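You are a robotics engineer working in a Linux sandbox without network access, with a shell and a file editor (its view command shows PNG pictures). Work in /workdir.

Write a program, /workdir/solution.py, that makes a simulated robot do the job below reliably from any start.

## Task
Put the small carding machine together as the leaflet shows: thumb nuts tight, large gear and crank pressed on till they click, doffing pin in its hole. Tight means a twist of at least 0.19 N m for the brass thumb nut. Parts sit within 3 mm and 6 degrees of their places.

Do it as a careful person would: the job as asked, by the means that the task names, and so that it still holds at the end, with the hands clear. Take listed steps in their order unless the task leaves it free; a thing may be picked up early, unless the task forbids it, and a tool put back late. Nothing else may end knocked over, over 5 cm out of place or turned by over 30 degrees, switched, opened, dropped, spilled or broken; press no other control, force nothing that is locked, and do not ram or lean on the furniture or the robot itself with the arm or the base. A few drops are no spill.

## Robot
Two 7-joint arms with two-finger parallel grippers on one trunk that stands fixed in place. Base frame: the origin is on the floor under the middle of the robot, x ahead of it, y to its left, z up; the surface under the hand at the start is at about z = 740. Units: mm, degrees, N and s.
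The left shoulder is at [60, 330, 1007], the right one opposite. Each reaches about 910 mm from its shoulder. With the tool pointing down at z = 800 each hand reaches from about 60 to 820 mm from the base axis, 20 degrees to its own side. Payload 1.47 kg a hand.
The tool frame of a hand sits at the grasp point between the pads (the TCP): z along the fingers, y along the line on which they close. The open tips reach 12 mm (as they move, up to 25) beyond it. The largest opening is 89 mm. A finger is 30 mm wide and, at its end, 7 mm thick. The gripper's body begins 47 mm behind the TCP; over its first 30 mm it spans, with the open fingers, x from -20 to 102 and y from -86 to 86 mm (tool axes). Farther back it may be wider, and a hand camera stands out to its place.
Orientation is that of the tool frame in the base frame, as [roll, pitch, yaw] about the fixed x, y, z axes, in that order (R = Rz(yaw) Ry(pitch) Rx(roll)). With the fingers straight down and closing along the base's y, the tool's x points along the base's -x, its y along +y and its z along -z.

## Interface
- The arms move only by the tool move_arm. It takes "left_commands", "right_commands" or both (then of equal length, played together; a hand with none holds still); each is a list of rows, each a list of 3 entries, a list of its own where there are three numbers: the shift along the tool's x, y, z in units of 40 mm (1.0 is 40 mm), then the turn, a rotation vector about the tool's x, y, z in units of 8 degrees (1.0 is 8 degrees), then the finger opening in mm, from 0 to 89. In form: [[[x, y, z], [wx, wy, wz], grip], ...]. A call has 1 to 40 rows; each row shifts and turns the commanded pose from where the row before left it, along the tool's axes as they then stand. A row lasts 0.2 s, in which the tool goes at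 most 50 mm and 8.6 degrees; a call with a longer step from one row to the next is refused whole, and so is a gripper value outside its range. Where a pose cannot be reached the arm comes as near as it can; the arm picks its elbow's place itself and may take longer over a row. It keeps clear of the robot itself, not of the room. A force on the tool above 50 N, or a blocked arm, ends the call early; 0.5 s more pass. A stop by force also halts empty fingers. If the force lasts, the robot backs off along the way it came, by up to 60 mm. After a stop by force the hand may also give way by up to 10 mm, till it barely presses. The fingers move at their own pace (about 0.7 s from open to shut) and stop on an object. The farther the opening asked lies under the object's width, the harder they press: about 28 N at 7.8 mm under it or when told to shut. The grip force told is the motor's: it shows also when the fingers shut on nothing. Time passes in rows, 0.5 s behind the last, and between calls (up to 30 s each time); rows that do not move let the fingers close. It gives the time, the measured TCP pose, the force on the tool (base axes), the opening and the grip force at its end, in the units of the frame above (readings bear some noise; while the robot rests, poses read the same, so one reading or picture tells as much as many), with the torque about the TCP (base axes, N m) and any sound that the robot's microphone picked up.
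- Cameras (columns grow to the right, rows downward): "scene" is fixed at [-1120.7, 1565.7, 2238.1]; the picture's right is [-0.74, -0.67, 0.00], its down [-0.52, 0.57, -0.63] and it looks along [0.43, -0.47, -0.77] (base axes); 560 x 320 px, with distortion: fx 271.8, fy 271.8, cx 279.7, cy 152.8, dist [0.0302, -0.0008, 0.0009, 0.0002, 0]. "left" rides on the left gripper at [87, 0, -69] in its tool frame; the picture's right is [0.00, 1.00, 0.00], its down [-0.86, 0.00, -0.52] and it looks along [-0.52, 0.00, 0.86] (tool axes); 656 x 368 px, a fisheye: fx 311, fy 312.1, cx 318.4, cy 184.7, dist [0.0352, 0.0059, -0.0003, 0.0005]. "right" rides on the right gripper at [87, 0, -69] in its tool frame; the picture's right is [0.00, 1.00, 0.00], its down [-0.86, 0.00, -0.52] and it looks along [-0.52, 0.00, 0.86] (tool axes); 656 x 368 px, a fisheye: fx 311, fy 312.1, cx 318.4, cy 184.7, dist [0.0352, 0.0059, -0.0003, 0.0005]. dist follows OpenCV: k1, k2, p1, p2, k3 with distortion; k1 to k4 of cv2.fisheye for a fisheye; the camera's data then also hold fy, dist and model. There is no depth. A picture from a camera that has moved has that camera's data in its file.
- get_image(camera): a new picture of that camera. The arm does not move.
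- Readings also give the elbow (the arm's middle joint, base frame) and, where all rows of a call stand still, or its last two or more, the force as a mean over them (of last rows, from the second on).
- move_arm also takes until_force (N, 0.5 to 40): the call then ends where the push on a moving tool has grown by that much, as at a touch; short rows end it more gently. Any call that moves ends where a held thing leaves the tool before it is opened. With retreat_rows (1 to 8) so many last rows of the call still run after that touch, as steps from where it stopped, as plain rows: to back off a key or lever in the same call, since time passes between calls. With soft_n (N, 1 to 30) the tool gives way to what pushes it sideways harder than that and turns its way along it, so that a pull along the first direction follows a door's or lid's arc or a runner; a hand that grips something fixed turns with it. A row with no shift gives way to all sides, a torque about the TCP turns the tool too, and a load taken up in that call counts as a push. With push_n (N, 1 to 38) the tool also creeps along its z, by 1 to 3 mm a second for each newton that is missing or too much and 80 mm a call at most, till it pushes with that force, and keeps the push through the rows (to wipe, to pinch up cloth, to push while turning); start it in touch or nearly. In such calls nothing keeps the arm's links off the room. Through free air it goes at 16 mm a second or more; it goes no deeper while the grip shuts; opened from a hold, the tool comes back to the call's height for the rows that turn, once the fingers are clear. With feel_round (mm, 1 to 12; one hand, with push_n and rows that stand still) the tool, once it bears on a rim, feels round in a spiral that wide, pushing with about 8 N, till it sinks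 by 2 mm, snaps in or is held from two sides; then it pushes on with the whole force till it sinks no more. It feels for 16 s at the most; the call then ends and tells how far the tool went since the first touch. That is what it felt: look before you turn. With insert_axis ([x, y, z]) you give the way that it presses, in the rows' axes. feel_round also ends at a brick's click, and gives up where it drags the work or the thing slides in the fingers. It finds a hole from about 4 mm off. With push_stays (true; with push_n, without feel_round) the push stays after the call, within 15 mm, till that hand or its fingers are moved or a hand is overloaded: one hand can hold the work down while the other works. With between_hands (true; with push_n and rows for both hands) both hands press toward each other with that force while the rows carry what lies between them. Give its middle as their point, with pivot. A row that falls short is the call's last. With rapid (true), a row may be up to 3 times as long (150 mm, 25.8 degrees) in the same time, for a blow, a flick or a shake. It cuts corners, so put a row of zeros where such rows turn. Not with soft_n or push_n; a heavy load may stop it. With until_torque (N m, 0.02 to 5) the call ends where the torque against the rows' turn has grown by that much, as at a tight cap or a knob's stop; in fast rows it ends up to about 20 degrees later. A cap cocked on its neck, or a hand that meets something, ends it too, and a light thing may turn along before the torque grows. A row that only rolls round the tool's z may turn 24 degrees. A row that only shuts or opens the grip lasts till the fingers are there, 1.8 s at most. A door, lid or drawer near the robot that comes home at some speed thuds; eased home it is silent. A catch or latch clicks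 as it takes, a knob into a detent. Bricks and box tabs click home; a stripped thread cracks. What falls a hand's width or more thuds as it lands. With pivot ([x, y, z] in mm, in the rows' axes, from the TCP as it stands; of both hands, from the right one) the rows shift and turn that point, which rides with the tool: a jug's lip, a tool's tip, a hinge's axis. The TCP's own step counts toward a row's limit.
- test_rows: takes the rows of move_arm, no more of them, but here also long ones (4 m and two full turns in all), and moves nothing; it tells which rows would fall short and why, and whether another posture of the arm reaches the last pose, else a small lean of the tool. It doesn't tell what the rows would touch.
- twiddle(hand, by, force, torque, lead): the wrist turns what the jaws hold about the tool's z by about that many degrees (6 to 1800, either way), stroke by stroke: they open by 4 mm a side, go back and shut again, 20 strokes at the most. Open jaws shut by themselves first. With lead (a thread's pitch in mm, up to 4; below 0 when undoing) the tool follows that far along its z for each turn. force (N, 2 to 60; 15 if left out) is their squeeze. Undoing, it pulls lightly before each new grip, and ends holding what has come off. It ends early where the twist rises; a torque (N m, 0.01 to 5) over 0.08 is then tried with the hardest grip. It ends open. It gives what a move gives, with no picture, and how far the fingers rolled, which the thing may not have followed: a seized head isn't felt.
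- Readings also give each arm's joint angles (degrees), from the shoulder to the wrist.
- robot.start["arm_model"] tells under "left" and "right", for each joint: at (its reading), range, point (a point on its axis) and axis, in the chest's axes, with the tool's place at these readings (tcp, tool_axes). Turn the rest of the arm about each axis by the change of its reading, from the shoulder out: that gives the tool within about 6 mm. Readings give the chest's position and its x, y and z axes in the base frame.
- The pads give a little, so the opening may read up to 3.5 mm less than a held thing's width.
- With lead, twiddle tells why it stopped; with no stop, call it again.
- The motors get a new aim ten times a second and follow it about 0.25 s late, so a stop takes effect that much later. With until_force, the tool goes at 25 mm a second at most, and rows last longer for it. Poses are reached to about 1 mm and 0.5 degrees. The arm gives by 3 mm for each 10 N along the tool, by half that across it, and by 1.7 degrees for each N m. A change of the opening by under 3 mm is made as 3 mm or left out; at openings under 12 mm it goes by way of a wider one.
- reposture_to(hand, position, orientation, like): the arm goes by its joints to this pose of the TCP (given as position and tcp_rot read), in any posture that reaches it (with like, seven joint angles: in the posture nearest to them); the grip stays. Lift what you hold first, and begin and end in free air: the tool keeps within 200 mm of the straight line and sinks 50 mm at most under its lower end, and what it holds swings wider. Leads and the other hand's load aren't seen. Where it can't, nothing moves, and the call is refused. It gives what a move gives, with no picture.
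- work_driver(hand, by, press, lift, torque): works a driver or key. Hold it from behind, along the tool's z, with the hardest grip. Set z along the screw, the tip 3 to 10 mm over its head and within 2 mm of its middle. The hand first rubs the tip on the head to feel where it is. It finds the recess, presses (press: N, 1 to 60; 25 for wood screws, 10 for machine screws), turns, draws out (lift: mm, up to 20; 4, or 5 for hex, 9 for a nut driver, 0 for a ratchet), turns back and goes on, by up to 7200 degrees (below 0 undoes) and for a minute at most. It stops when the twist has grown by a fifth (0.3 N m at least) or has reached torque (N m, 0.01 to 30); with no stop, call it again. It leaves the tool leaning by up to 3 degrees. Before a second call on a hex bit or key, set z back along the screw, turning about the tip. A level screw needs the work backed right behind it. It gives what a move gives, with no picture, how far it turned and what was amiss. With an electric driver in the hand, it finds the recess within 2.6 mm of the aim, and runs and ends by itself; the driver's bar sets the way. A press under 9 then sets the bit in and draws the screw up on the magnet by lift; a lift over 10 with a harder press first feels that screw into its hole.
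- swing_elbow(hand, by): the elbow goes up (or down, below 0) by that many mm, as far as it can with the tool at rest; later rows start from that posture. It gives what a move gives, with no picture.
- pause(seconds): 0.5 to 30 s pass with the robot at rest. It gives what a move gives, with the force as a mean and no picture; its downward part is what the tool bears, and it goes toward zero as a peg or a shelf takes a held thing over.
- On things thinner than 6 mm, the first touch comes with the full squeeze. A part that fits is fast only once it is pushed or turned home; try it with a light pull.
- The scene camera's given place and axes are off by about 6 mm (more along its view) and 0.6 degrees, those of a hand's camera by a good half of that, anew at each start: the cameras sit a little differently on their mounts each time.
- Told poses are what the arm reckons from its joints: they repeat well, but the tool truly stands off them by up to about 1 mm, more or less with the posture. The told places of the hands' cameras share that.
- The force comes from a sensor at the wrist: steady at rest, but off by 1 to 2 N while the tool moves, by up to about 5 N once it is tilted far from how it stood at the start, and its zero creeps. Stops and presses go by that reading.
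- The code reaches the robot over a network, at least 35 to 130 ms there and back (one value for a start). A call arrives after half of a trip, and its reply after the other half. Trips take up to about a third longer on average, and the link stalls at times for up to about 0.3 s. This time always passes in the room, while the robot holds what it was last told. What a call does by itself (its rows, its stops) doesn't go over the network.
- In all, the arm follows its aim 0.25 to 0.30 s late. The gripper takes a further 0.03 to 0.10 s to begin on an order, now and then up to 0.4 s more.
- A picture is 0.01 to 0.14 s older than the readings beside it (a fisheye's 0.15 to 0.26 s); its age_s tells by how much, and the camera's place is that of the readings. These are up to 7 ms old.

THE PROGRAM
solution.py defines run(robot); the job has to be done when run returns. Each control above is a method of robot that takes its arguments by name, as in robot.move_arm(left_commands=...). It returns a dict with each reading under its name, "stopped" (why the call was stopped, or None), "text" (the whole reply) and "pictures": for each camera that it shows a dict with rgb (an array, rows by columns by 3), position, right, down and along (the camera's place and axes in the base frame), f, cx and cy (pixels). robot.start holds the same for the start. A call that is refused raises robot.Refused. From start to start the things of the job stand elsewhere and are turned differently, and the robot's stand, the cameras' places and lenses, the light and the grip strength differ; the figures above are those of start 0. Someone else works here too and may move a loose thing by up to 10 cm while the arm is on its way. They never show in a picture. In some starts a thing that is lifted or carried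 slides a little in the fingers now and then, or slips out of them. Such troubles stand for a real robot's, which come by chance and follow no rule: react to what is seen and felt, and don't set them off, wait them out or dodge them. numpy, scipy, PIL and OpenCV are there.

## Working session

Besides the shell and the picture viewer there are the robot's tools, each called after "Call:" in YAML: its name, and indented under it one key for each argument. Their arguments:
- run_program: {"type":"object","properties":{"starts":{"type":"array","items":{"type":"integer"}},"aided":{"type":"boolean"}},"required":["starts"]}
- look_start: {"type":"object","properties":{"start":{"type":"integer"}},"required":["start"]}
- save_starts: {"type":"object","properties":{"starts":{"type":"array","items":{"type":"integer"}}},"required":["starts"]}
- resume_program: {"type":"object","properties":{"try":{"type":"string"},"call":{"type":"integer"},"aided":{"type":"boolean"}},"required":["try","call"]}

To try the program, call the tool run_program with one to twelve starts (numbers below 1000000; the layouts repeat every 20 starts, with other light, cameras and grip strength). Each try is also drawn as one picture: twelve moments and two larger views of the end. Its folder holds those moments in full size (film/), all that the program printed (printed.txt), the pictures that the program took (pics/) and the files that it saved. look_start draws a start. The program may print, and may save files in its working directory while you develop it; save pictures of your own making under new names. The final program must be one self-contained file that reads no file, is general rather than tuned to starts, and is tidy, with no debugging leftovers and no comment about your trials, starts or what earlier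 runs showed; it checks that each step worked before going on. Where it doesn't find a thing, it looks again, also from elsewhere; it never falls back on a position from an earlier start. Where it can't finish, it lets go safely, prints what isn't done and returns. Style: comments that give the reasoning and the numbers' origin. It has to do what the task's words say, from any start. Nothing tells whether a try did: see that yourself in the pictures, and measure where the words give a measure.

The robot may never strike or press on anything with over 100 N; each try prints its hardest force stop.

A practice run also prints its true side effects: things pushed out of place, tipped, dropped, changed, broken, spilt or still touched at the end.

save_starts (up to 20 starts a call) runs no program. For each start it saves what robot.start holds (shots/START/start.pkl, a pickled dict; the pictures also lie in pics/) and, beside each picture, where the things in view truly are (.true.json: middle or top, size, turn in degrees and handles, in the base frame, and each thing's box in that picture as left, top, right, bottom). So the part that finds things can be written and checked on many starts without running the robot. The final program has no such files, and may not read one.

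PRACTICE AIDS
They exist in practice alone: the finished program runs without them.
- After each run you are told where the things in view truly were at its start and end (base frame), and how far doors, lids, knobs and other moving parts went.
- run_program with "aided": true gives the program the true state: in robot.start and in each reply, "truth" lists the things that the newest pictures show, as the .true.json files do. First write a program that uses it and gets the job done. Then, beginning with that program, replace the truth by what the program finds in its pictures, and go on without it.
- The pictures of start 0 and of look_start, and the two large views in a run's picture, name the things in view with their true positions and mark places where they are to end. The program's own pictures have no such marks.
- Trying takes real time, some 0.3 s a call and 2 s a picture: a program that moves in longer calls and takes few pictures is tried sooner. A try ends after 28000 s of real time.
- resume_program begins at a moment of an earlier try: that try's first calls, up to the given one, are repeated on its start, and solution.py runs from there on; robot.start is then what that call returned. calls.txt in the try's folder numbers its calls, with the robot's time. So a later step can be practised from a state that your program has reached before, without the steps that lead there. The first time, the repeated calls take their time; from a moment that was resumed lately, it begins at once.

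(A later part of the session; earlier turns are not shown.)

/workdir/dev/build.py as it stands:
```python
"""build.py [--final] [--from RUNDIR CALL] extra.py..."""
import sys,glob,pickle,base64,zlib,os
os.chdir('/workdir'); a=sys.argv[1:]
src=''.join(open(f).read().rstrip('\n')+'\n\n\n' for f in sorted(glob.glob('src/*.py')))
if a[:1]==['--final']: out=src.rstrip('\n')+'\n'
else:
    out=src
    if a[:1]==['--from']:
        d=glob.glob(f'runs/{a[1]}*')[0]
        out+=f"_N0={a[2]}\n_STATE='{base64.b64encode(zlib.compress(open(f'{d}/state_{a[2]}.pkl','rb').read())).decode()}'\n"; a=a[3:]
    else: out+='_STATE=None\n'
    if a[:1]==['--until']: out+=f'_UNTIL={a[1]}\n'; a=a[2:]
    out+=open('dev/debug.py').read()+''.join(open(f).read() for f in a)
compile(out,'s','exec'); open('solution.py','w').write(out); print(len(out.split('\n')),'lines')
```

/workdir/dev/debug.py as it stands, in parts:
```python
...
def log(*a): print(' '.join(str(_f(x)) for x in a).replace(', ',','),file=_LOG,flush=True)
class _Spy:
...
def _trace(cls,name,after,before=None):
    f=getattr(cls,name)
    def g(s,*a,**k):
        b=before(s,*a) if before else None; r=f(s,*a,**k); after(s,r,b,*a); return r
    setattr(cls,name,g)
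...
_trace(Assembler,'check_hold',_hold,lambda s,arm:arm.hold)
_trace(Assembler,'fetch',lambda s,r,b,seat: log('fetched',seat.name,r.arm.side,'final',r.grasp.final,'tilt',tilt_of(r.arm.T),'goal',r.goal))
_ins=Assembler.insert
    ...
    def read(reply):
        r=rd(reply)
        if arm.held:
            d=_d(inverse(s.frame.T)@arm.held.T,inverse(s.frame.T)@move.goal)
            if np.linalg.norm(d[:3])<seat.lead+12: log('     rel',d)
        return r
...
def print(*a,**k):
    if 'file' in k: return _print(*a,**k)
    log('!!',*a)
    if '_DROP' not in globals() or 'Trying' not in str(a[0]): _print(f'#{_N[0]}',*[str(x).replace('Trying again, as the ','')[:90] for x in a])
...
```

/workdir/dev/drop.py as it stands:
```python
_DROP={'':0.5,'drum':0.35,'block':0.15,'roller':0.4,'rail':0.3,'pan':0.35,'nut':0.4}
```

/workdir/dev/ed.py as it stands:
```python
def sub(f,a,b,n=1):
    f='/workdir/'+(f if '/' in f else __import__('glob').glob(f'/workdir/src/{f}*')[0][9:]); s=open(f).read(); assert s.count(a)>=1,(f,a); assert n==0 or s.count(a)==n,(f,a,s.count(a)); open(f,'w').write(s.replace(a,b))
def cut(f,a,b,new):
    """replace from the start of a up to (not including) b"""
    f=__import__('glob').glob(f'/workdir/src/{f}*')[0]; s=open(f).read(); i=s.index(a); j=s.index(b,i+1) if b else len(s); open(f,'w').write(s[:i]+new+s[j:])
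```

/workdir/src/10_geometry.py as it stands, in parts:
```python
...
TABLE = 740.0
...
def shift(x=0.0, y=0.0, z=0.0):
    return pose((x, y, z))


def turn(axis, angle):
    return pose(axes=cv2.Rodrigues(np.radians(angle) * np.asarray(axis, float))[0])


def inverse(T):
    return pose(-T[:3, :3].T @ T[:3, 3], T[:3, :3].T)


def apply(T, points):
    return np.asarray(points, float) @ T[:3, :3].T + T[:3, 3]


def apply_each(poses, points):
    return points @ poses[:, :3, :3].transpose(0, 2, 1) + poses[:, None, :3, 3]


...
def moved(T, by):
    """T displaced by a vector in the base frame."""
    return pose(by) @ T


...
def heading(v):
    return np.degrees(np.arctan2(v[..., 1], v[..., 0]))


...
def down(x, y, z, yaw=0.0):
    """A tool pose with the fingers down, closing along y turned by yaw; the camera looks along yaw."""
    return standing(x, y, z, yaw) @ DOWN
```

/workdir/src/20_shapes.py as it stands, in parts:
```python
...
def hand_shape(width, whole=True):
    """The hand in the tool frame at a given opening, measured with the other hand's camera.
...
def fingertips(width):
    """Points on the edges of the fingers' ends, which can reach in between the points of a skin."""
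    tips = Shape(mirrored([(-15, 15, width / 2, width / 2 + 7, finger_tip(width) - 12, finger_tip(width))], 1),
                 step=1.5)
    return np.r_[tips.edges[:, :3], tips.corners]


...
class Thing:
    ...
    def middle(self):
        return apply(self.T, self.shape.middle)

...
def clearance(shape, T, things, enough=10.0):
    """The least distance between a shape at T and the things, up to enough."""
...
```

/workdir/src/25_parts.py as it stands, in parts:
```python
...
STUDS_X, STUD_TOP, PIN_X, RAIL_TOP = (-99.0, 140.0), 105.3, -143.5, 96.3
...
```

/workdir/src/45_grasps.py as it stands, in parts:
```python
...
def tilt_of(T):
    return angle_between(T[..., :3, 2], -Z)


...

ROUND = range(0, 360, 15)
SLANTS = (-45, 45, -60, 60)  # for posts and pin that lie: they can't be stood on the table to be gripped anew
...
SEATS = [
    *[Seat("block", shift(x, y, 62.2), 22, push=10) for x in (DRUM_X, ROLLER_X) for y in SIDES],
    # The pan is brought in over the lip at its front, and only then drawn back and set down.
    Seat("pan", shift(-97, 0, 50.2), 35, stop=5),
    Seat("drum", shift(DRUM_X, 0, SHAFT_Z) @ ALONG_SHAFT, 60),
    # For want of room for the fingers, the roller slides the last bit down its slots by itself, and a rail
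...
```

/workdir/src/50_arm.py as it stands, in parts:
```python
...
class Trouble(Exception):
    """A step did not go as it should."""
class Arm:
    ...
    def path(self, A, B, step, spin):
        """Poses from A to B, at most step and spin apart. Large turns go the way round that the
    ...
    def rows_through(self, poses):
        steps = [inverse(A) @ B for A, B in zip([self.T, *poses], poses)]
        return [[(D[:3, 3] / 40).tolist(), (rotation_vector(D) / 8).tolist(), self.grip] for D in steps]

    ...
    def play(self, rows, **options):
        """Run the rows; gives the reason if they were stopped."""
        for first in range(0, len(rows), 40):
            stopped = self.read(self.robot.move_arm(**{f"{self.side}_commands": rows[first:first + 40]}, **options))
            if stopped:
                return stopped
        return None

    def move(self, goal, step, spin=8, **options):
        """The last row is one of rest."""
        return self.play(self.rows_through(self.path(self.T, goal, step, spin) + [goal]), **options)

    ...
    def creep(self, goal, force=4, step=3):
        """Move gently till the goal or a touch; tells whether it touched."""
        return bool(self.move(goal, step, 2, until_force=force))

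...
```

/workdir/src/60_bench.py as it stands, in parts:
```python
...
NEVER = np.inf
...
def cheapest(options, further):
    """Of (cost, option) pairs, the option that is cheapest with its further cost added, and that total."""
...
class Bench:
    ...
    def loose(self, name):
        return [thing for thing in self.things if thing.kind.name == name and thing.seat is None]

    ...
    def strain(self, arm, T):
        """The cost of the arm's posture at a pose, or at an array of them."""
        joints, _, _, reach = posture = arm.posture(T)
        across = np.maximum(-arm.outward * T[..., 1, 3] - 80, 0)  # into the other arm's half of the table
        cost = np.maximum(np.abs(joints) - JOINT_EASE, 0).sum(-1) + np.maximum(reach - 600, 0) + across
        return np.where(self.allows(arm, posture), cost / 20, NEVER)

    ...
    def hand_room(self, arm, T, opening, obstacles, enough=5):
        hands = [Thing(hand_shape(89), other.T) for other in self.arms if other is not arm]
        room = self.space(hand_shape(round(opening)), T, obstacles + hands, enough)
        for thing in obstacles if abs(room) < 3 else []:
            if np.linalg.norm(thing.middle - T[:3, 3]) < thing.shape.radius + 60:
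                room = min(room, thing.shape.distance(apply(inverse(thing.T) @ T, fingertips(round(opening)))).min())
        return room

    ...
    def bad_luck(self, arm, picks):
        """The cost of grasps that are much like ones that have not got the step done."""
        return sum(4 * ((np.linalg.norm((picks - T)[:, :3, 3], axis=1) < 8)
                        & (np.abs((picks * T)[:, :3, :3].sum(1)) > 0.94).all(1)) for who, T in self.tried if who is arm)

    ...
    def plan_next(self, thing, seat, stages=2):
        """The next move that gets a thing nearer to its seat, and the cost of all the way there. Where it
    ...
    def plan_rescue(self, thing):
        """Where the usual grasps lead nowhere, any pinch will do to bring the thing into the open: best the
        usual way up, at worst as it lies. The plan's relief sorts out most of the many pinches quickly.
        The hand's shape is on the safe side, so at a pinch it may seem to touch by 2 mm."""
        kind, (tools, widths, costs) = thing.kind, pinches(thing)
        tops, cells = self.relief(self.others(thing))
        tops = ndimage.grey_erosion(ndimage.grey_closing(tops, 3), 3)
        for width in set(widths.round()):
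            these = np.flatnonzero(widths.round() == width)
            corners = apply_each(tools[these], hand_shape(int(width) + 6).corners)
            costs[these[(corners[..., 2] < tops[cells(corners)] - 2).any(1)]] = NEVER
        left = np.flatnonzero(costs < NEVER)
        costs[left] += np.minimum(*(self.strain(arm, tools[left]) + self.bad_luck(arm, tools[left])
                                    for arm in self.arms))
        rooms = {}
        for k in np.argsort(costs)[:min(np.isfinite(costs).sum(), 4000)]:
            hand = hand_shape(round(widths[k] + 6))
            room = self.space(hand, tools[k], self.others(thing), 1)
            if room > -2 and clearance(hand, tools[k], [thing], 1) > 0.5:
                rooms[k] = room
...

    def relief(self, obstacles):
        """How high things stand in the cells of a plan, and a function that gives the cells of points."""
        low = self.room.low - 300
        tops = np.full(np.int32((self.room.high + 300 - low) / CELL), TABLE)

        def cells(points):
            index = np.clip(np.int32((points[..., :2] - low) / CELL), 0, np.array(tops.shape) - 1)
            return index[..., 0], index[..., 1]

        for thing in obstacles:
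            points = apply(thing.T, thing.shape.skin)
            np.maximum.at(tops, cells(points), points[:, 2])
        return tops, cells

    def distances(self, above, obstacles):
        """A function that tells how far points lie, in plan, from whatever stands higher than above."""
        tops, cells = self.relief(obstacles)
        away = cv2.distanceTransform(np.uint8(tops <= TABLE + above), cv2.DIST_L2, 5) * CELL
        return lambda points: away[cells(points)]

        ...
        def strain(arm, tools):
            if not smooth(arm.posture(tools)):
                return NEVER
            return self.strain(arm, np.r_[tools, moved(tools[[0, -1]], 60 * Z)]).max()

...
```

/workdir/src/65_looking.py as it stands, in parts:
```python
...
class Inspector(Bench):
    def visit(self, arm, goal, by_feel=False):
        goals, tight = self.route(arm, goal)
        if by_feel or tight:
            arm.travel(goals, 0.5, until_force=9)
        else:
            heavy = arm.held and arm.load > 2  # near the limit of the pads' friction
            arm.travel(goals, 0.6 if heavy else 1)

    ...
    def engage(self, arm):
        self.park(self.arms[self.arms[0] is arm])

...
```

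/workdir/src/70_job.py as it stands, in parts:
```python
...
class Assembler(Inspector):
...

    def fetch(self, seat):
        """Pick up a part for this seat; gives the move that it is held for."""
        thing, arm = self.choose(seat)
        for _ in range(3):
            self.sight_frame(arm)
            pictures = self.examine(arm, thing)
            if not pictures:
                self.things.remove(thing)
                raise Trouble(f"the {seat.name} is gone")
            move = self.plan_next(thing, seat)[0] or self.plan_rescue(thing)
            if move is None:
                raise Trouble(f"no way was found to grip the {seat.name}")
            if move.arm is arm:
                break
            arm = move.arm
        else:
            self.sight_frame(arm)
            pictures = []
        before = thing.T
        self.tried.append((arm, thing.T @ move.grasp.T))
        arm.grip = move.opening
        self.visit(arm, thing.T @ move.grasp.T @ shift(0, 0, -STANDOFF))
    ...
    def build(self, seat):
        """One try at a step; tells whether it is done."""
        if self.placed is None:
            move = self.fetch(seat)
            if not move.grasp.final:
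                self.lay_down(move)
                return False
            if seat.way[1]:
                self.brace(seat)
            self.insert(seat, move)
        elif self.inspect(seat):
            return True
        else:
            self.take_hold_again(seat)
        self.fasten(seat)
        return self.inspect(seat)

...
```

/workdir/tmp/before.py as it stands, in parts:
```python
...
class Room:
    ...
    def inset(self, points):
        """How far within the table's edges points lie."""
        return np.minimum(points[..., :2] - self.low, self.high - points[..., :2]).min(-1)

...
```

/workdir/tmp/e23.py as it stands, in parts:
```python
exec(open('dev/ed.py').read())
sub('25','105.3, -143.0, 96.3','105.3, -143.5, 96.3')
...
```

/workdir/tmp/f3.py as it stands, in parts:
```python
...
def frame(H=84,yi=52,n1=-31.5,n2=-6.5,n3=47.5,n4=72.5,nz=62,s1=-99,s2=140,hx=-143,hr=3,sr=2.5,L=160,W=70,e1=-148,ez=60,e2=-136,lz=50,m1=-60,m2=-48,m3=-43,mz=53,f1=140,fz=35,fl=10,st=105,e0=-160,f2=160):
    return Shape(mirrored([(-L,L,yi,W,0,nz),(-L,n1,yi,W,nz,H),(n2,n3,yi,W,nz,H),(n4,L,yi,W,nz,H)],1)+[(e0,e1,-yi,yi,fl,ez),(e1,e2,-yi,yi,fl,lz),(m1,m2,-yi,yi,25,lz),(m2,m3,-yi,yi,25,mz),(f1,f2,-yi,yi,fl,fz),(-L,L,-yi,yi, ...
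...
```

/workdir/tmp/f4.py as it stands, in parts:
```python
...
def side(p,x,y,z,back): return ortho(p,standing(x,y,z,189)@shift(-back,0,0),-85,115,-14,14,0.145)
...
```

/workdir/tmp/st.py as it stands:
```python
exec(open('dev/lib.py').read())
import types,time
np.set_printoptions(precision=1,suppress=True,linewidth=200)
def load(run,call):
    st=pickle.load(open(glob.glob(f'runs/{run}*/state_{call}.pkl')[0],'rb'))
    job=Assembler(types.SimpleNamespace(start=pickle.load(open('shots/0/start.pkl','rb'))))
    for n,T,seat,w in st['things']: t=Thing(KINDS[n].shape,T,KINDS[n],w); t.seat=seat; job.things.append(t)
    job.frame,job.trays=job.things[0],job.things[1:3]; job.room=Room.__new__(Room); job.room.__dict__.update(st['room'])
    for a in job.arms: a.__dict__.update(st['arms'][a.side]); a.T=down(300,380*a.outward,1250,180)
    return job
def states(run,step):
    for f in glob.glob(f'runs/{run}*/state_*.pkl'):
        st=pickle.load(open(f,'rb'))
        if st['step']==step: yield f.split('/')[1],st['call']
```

```bash
cd /workdir; cat > tmp/e24.py <<'E'
exec(open('dev/ed.py').read())
sub('45','''ROUND = range(0, 360, 15)''','''def presses(thing, yaw):
    """Ways to set the shut fingertips down on a thing: the tool's poses, and their costs."""
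    skin = apply(thing.T, thing.shape.skin)
    cells = np.unique((skin - thing.middle)[:, :2] // 15, axis=0, return_inverse=True)[1].ravel()
    spots = np.array([points[points[:, 2] > points[:, 2].max() - 0.5].mean(0)
                      for points in (skin[cells == cell] for cell in set(cells))])
    turns = np.array([down(0, 0, 0, yaw + turned) @ turn(X, roll) @ turn(Y, pitch) for turned in range(0, 360, 30)
                      for roll in (0, -20, 20, -40, 40) for pitch in (0, -20, 20, -40, 40)])
    turns[:, :3, 3] -= [tips[tips[:, 2] < tips[:, 2].min() + 0.5].mean(0) for tips in apply_each(turns, fingertips(0))]
    tools = np.array([moved(turns, spot) for spot in spots])
    costs = np.linalg.norm((spots - thing.middle)[:, :2], axis=1)[:, None] / 15 + tilt_of(turns) / 15
    return tools.reshape(-1, 4, 4), costs.ravel()


ROUND = range(0, 360, 15)''')
sub('60','''    def relief(self, obstacles):''','''    def plan_drag(self, thing):
        """Where no pinch fits round a thing, the fingertips can still press on it and draw it into the open.
        Gives the arm, its pose on the thing and the shift."""
        def passes(room_at, by):
            return all(room_at(by * share) > 0 for share in np.linspace(0, 1, int(np.linalg.norm(by) / 10) + 2))

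        def crowding(by):
            points = apply(moved(thing.T, by), thing.shape.skin[::5])
            return (np.maximum(80 - tall(points), 0).mean() / 4 + max(15 - low(points).min(), 0) / 3
                    + np.maximum(60 - self.room.inset(points), 0).max() + np.linalg.norm(by) / 30)

        def thing_room(by):
            return clearance(thing.shape, moved(thing.T, by + 3 * Z), others, 1)

        @functools.cache
        def can_press(arm, k):
            return (clearance(hand_shape(0), moved(tools[k], 2 * Z), [thing], 1) > 0
                    and self.hand_room(arm, tools[k], 0, others) > 0.5)

        def further(option):
            arm, k, by = option
            if can_press(arm, k) and passes(lambda by: self.hand_room(arm, moved(tools[k], by), 0, others), by):
                return self.strain(arm, moved(tools[k], by))
            return NEVER

        others, yaw = self.others(thing), heading(self.frame.T[:3, 0])
        low, tall = (self.distances(thing.middle[2] - TABLE + above, others) for above in (0, 35))
        wedged = min(thing_room(0 * Z), 0) - 1
        shifts = [by for turned in range(0, 360, 15) for far in (25, 50, 80, 120, 170)
                  if passes(lambda by: thing_room(by) - wedged, by := far * turn(Z, yaw + turned)[:3, 0])]
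        tools, costs = presses(thing, yaw)
        options = []
        for arm in self.arms:
            totals = costs + self.strain(arm, tools) + self.bad_luck(arm, tools)
            fitting = (k for k in np.argsort(totals)[:np.isfinite(totals).sum()] if can_press(arm, k))
            options += [(totals[k], arm, k) for k in itertools.islice(fitting, 30)]
        best, _ = cheapest([(cost + extra, (arm, k, by)) for by, extra in zip(shifts, map(crowding, shifts))
                            for cost, arm, k in options], further)
        if best is None:
            raise Trouble(f"no way was found to grip the {thing.kind.name}")
        arm, k, by = best
        return arm, tools[k], by

    def relief(self, obstacles):''')
sub('70','''            if move is None:
                raise Trouble(f"no way was found to grip the {seat.name}")
''','''            if move is None:
                self.drag(thing)
                return None
''')
sub('70','''        """Pick up a part for this seat; gives the move that it is held for."""''',
'''        """Pick up a part for this seat; gives the move that it is held for, or none if it could only be shifted."""''')
sub('70','''    def fetch(self, seat):''','''    def drag(self, thing):
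        """The pads grip better than the table does. Aimed 2.5 mm below their first touch, they press with some 8 N."""
        arm, T, by = self.plan_drag(thing)
        self.engage(arm)
        self.tried.append((arm, T))
        arm.grip, thing.upset = 0, True
        self.visit(arm, moved(T, 30 * Z))
        if arm.creep(moved(T, -8 * Z), 3, 2):
            start = moved(arm.T, -2.5 * Z)
            arm.play(arm.rows_through([start, *arm.path(start, moved(start, by), 5, 2)]), until_force=18)
            thing.T = moved(thing.T, (arm.T - start)[:3, 3] * (1, 1, 0))
        arm.creep(moved(arm.T, 30 * Z), 10, 5)
        self.frame_known_to = None

    def fetch(self, seat):''')
sub('70','''            move = self.fetch(seat)
            if not move.grasp.final:''','''            move = self.fetch(seat)
            if move is None:
                return False
            if not move.grasp.final:''')
sub('dev/debug.py',"lambda s,r,b,seat: log('fetched'","lambda s,r,b,seat: r and log('fetched'")
open('dev/debug.py','a').write('''_trace(Bench,'plan_drag',lambda s,r,b,t: log('!! DRAG',t.kind.name,t.T,r[0].side,r[1],r[2]))
''')
E
python3 tmp/e24.py; cat > tmp/g1.py <<'E'
exec(open('tmp/st.py').read())
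run,call=next(states('029_start184',19)); b=load(run,call); F=b.frame.T; t=b.loose('brush')[0]; K=t.kind
for rest,y in (2,82),(1,84),(0,82),(2,90):
    t.T=F@shift(0,y,0)@turn(Z,90)@K.rests[rest]; t.T=moved(t.T,F[:3,:3]@(np.array([0,y,0])-apply(inverse(F),t.middle))*(1,1,0))
    t0=time.time(); m=b.plan_next(t,SEATS[18])[0]; m2=m or b.plan_rescue(t); print(rest,y,bool(m),bool(m2),round(time.time()-t0))
    for _ in range(2):
      if m2: break
      t0=time.time(); arm,T,by=b.plan_drag(t); print(' drag',arm.side,(inverse(F)@T)[:3,2:].T,F[:3,:3].T@by,round(time.time()-t0))
      t.T=moved(t.T,by); m=b.plan_next(t,SEATS[18])[0]; m2=m or b.plan_rescue(t); print('  then',bool(m),bool(m2))
E
python3 dev/build.py >/dev/null; python3 tmp/g1.py;  cat tmp/o1 tmp/o2 | cut -c1-200 | grep "^[6-9] \|^1[789] "
```

```text
2 82 False False 5
 drag right [[ 0.6 -0.4 -0.7]
 [-9.4 99.3 51.7]] [ 6.5 24.1  0. ] 68
  then False False
 drag right [[  0.3  -0.   -0.9]
 [ -3.1 109.6  51.2]] [25.  0.  0.] 12
  then False False
1 84 False True 5
0 82 False False 6
 drag right [[ 0.6 -0.3 -0.8]
 [-3.1 94.5 49. ]] [ 0. 25. -0.] 57
  then False True
2 90 False False 7
 drag right [[  0.6  -0.3  -0.8]
 [-16.7  98.6  49. ]] [17.7 17.7  0. ] 40
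  then False True
```

```bash
cd /workdir; pgrep -fa "tmp/w.py"; cat tmp/o1 tmp/o2 | cut -c1-160 | grep "^[6-9] \|^1[789] "; grep -n "def plan_drag" src/*; cat > tmp/g2.py <<'E'
exec(open('tmp/st.py').read())
run,call=next(states('029_start184',19)); b=load(run,call); F=b.frame.T; t=b.loose('brush')[0]; K=t.kind
print(F[:3,3],heading(F[:3,0]))
for o in b.things:
    if o.seat is None: print(o.kind.name,apply(inverse(F),o.middle),round(heading((inverse(F)@o.T)[:3,0])))
t.T=F@turn(Z,90)@K.rests[2]; t.T=moved(t.T,F[:3,:3]@(np.array([0,82,0])-apply(inverse(F),t.middle))*(1,1,0))
others=b.others(t); tools,costs=presses(t,heading(F[:3,0])); print(len(tools))
for arm in b.arms:
    tot=costs+b.strain(arm,tools); n=0; t0=time.time()
    for j,k in enumerate(np.argsort(tot)[:np.isfinite(tot).sum()]):
        c=clearance(hand_shape(0), moved(tools[k], 2 * Z), [t], 1); r=b.hand_room(arm,tools[k],0,others)
        if j<4 or (c>0 and r>.5): print(arm.side,j,round(tot[k],1),(inverse(F)@tools[k])[:3,[0,2,3]].T.round(1).tolist(),round(c,1),round(r,1)); n+=c>0 and r>.5
        if n>2: break
    print(time.time()-t0)
E
python3 tmp/g2.py
```

```text
src/60_bench.py:324:    def plan_drag(self, thing):
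[521.6 -60.8 740. ] -5.510817404651563
frame [ 0.   0.  52.6] 0
tray [ 14.6 261.1   6.3] 9
tray [  85.7 -426.     6.3] -179
brush [ 98.2 289.   19.9] 99
rack [ 16.3 186.3  18. ] 9
pin [ 23.4 151.8  63.3] 6
7800
left 0 0.6 [[0.5, -0.9, 0.0], [0.0, -0.0, -1.0], [-7.8, 85.5, 50.3]] 1 -13.1
left 1 0.6 [[0.9, 0.5, 0.0], [0.0, -0.0, -1.0], [-7.8, 85.5, 50.3]] 1 -11.5
left 2 0.6 [[-0.5, -0.9, -0.0], [0.0, -0.0, -1.0], [-7.8, 85.5, 50.3]] 1 -11.5
left 3 0.6 [[0.5, 0.9, 0.0], [0.0, -0.0, -1.0], [-7.8, 85.5, 50.3]] 1 -11.5
left 901 4.1 [[0.9, 0.5, 0.0], [0.3, -0.6, -0.8], [2.7, 96.1, 49.0]] 1 0.7
left 1460 4.6 [[0.9, 0.2, 0.3], [0.3, -0.6, -0.7], [-2.3, 98.2, 51.7]] 1 5
left 2016 5.4 [[0.9, -0.0, 0.5], [0.3, -0.7, -0.6], [-5.0, 98.6, 51.8]] 1 4.6
17.014827489852905
right 0 0.6 [[-0.0, 1.0, -0.0], [0.0, -0.0, -1.0], [-7.8, 85.5, 50.3]] 1 -7.9
right 1 0.6 [[0.5, 0.9, 0.0], [0.0, -0.0, -1.0], [-7.8, 85.5, 50.3]] 1 -11.5
right 2 0.6 [[0.9, 0.5, 0.0], [0.0, -0.0, -1.0], [-7.8, 85.5, 50.3]] 1 -11.5
right 3 0.6 [[-0.5, 0.9, -0.0], [0.0, -0.0, -1.0], [-7.8, 85.5, 50.3]] 1 -12.0
right 490 3.3 [[0.9, 0.5, 0.0], [0.3, -0.6, -0.8], [2.7, 96.1, 49.0]] 1 0.7
right 576 3.5 [[0.7, 0.7, 0.3], [0.6, -0.4, -0.7], [-9.4, 99.3, 51.7]] 1 0.6
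right 579 3.5 [[0.9, 0.2, 0.3], [0.3, -0.6, -0.7], [-2.3, 98.2, 51.7]] 1 5
4.723581075668335
```

```bash
cd /workdir; cat > tmp/e25.py <<'E'
exec(open('dev/ed.py').read())
sub('60','''        tops, cells = self.relief(self.others(thing))
        tops = ndimage.grey_erosion(ndimage.grey_closing(tops, 3), 3)
        for width in set(widths.round()):
            these = np.flatnonzero(widths.round() == width)
            corners = apply_each(tools[these], hand_shape(int(width) + 6).corners)
            costs[these[(corners[..., 2] < tops[cells(corners)] - 2).any(1)]] = NEVER
''','''        costs[self.buried(tools, widths.round() + 6, self.others(thing))] = NEVER
''')
sub('60','''usual way up, at worst as it lies. The plan's relief sorts out most of the many pinches quickly.
        The hand's shape is on the safe side, so at a pinch it may seem to touch by 2 mm."""''',
'''usual way up, at worst as it lies. The hand's shape is on the safe side, so at a pinch it may seem to
        touch by 2 mm."""''')
sub('60','''    def distances(self, above, obstacles):''','''    def buried(self, tools, openings, obstacles):
        """A quick way to sort out most of many poses: whether a corner of the hand would lie under the relief."""
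        tops, cells = self.relief(obstacles)
        tops, under = ndimage.grey_erosion(ndimage.grey_closing(tops, 3), 3), np.zeros(len(tools), bool)
        for opening in set(openings):
            corners = apply_each(tools[openings == opening], hand_shape(int(opening)).corners)
            under[openings == opening] = (corners[..., 2] < tops[cells(corners)] - 2).any(1)
        return under

    def distances(self, above, obstacles):''')
cut('60','    def plan_drag(self, thing):','    def relief(self','''    def plan_drag(self, thing):
        """Where no pinch fits round a thing, the fingertips can still press on it and draw it along, till a part
        of it lies in the open. Gives the arm, its pose on the thing and the shift."""
        def steps(by):
            return np.linspace(0, 1, int(np.linalg.norm(by) / 10) + 2)[:0:-1, None] * by

        def thing_room(by):
            return clearance(thing.shape, moved(thing.T, by + 3 * Z), others, 1)

        def crowding(by):
            points = apply(moved(thing.T, by), thing.shape.skin[::5])
            return (max(80 - np.percentile(tall(points), 80), 0) / 4 + max(15 - low(points).min(), 0) / 3
                    + max(40 - self.room.inset(points).min(), 0) + np.linalg.norm(by) / 50)

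        def further(option):
            arm, T, by = option
            cost = self.strain(arm, moved(T, by))
            free = cost < NEVER and all(self.hand_room(arm, moved(T, step), 0, others, 1) > 0 for step in steps(by))
            return cost if free else NEVER

        others, yaw = self.others(thing), heading(self.frame.T[:3, 0])
        low, tall = (self.distances(thing.middle[2] - TABLE + above, others) for above in (0, 35))
        shifts = [far * turn(Z, yaw + turned)[:3, 0] for turned in range(0, 360, 15) for far in (25, 50, 80, 120, 170)]
        wedged = min(thing_room(0 * Z), 0) - 1
        shifts = [(crowding(by), by) for by in shifts if all(thing_room(step) > wedged for step in steps(by))]
        tools, costs = presses(thing, yaw)
        costs[self.buried(tools, 0 * costs, others)] = NEVER
        options = []
        for arm in self.arms:
            totals = costs + self.strain(arm, tools) + self.bad_luck(arm, tools)
            fitting = (k for k in np.argsort(totals)[:np.isfinite(totals).sum()]
                       if self.hand_room(arm, moved(tools[k], 2 * Z), 0, self.things, 1) > 0.9)
            options += [(totals[k] + cost, (arm, tools[k], by)) for k in itertools.islice(fitting, 40)
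                        for cost, by in shifts]
        best, _ = cheapest(options, further)
        if best is None:
            raise Trouble(f"no way was found to grip the {thing.kind.name}")
        return best

''')
E
python3 tmp/e25.py; python3 dev/build.py >/dev/null; sed -i 's/for _ in range(2):/for _ in range(3):/' tmp/g1.py; python3 tmp/g1.py
```

```text
2 82 False False 5
 drag right [[  0.6  -0.4  -0.7]
 [  6.3 101.   51.7]] [ 6.5 24.1  0. ] 3
  then False False
 drag right [[  0.3  -0.   -0.9]
 [ -3.1 109.6  51.2]] [25.  0.  0.] 5
  then False False
 drag right [[  0.3  -0.   -0.9]
 [ 21.9 109.6  51.2]] [-25.  -0.  -0.] 5
  then False False
1 84 False True 4
0 82 False False 5
 drag right [[ 0.3 -0.6 -0.8]
 [ 0.7 98.2 49. ]] [-43.3  25.   -0. ] 3
  then False True
2 90 False False 7
 drag right [[  0.6  -0.3  -0.8]
 [ -1.1 100.4  49. ]] [17.7 17.7  0. ] 3
  then False True
```

```bash
cd /workdir; cat > tmp/g2.py <<'E'
exec(open('tmp/st.py').read())
run,call=next(states('029_start184',19)); b=load(run,call); F=b.frame.T; t=b.loose('brush')[0]; K=t.kind
t.T=F@turn(Z,90)@K.rests[2]; t.T=moved(t.T,F[:3,:3]@(np.array([6,106,0])-apply(inverse(F),t.middle))*(1,1,0))
ch=cheapest
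def cheapest(options,further):
    if len(options)>50:
        seen={}
        for c,o in sorted(options,key=lambda p:p[0]):
            seen.setdefault(tuple((F[:3,:3].T@o[2]).round()[:2]),[]).append((c,o))
        for k in list(seen)[:14]: print(np.array(k),round(seen[k][0][0],1),len(seen[k]),[(o[0].side[0],round(f,1)) for c,o in seen[k] if (f:=further(o))<NEVER][:3])
    return ch(options,further)
b.plan_drag(t)
for dx,dy in (50,0),(80,10),(120,15),(170,20):
    T0=t.T; t.T=moved(T0,F[:3,:3]@(dx,dy,0)); print(dx,dy,clearance(t.shape,moved(t.T,3*Z),b.others(t),1)); cheapest=ch; print(bool(b.plan_rescue(t))); t.T=T0
E
python3 tmp/g2.py
```

```text
[170.   0.] 6.9 80 []
[120.   0.] 12.0 80 []
[80.  0.] 12.2 80 []Traceback (most recent call last):
  File "/workdir/tmp/g2.py", line 12, in <module>
    b.plan_drag(t)
    ~~~~~~~~~~~^^^
  File "all", line 1624, in plan_drag
  File "/workdir/tmp/g2.py", line 10, in cheapest
    for k in list(seen)[:14]: print(np.array(k),round(seen[k][0][0],1),len(seen[k]),[(o[0].side[0],round(f,1)) for c,o in seen[k] if (f:=further(o))<NEVER][:3])
                                                                                                   ~~~~~^^^^^
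TypeError: type numpy.ndarray doesn't define __round__ method
```

```bash
cd /workdir; cat > tmp/e26.py <<'E'
exec(open('dev/ed.py').read())
sub('45','np.unique((skin - thing.middle)[:, :2] // 15, axis=0','np.unique((skin - thing.middle + 15)[:, :2] // 30, axis=0')
sub('60','''        costs[self.buried(tools, 0 * costs, others)] = NEVER
        options = []
        for arm in self.arms:
            totals = costs + self.strain(arm, tools) + self.bad_luck(arm, tools)
            fitting = (k for k in np.argsort(totals)[:np.isfinite(totals).sum()]
                       if self.hand_room(arm, moved(tools[k], 2 * Z), 0, self.things, 1) > 0.9)
            options += [(totals[k] + cost, (arm, tools[k], by)) for k in itertools.islice(fitting, 40)
                        for cost, by in shifts]
        best, _ = cheapest(options, further)
''','''        costs[self.buried(tools, 0 * costs, others)] = NEVER
        best, _ = cheapest([
            (cost + extra, (arm, T, by)) for arm in self.arms
            for T, cost in zip(tools, costs + self.strain(arm, tools) + self.bad_luck(arm, tools))
            if cost < NEVER and self.hand_room(arm, moved(T, 2 * Z), 0, self.things, 1) > 0.9
            for extra, by in shifts], further)
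''')
E
python3 tmp/e26.py; python3 dev/build.py >/dev/null; python3 tmp/g1.py
```

```text
2 82 False False 5
 drag right [[  0.6  -0.3  -0.8]
 [-69.3  98.1  36. ]] [ 6.5 24.1  0. ] 1
  then False False
 drag right [[  0.3  -0.   -0.9]
 [  4.7 106.1  51.2]] [25.  0.  0.] 6
  then False False
 drag right [[  0.3  -0.   -0.9]
 [ 29.7 106.1  51.2]] [-25.  -0.  -0.] 6
  then False False
1 84 False True 4
0 82 False False 6
 drag right [[  0.3  -0.6  -0.8]
 [-48.  101.9  49. ]] [-43.3  25.   -0. ] 2
  then False True
2 90 False False 7
 drag right [[ 0.6 -0.3 -0.8]
 [-8.9 95.1 49. ]] [17.7 17.7  0. ] 2
  then False True
```

```bash
cd /workdir; python3 dev/build.py dev/drop.py; cp -r src src_031
```

```text
2544 lines
```

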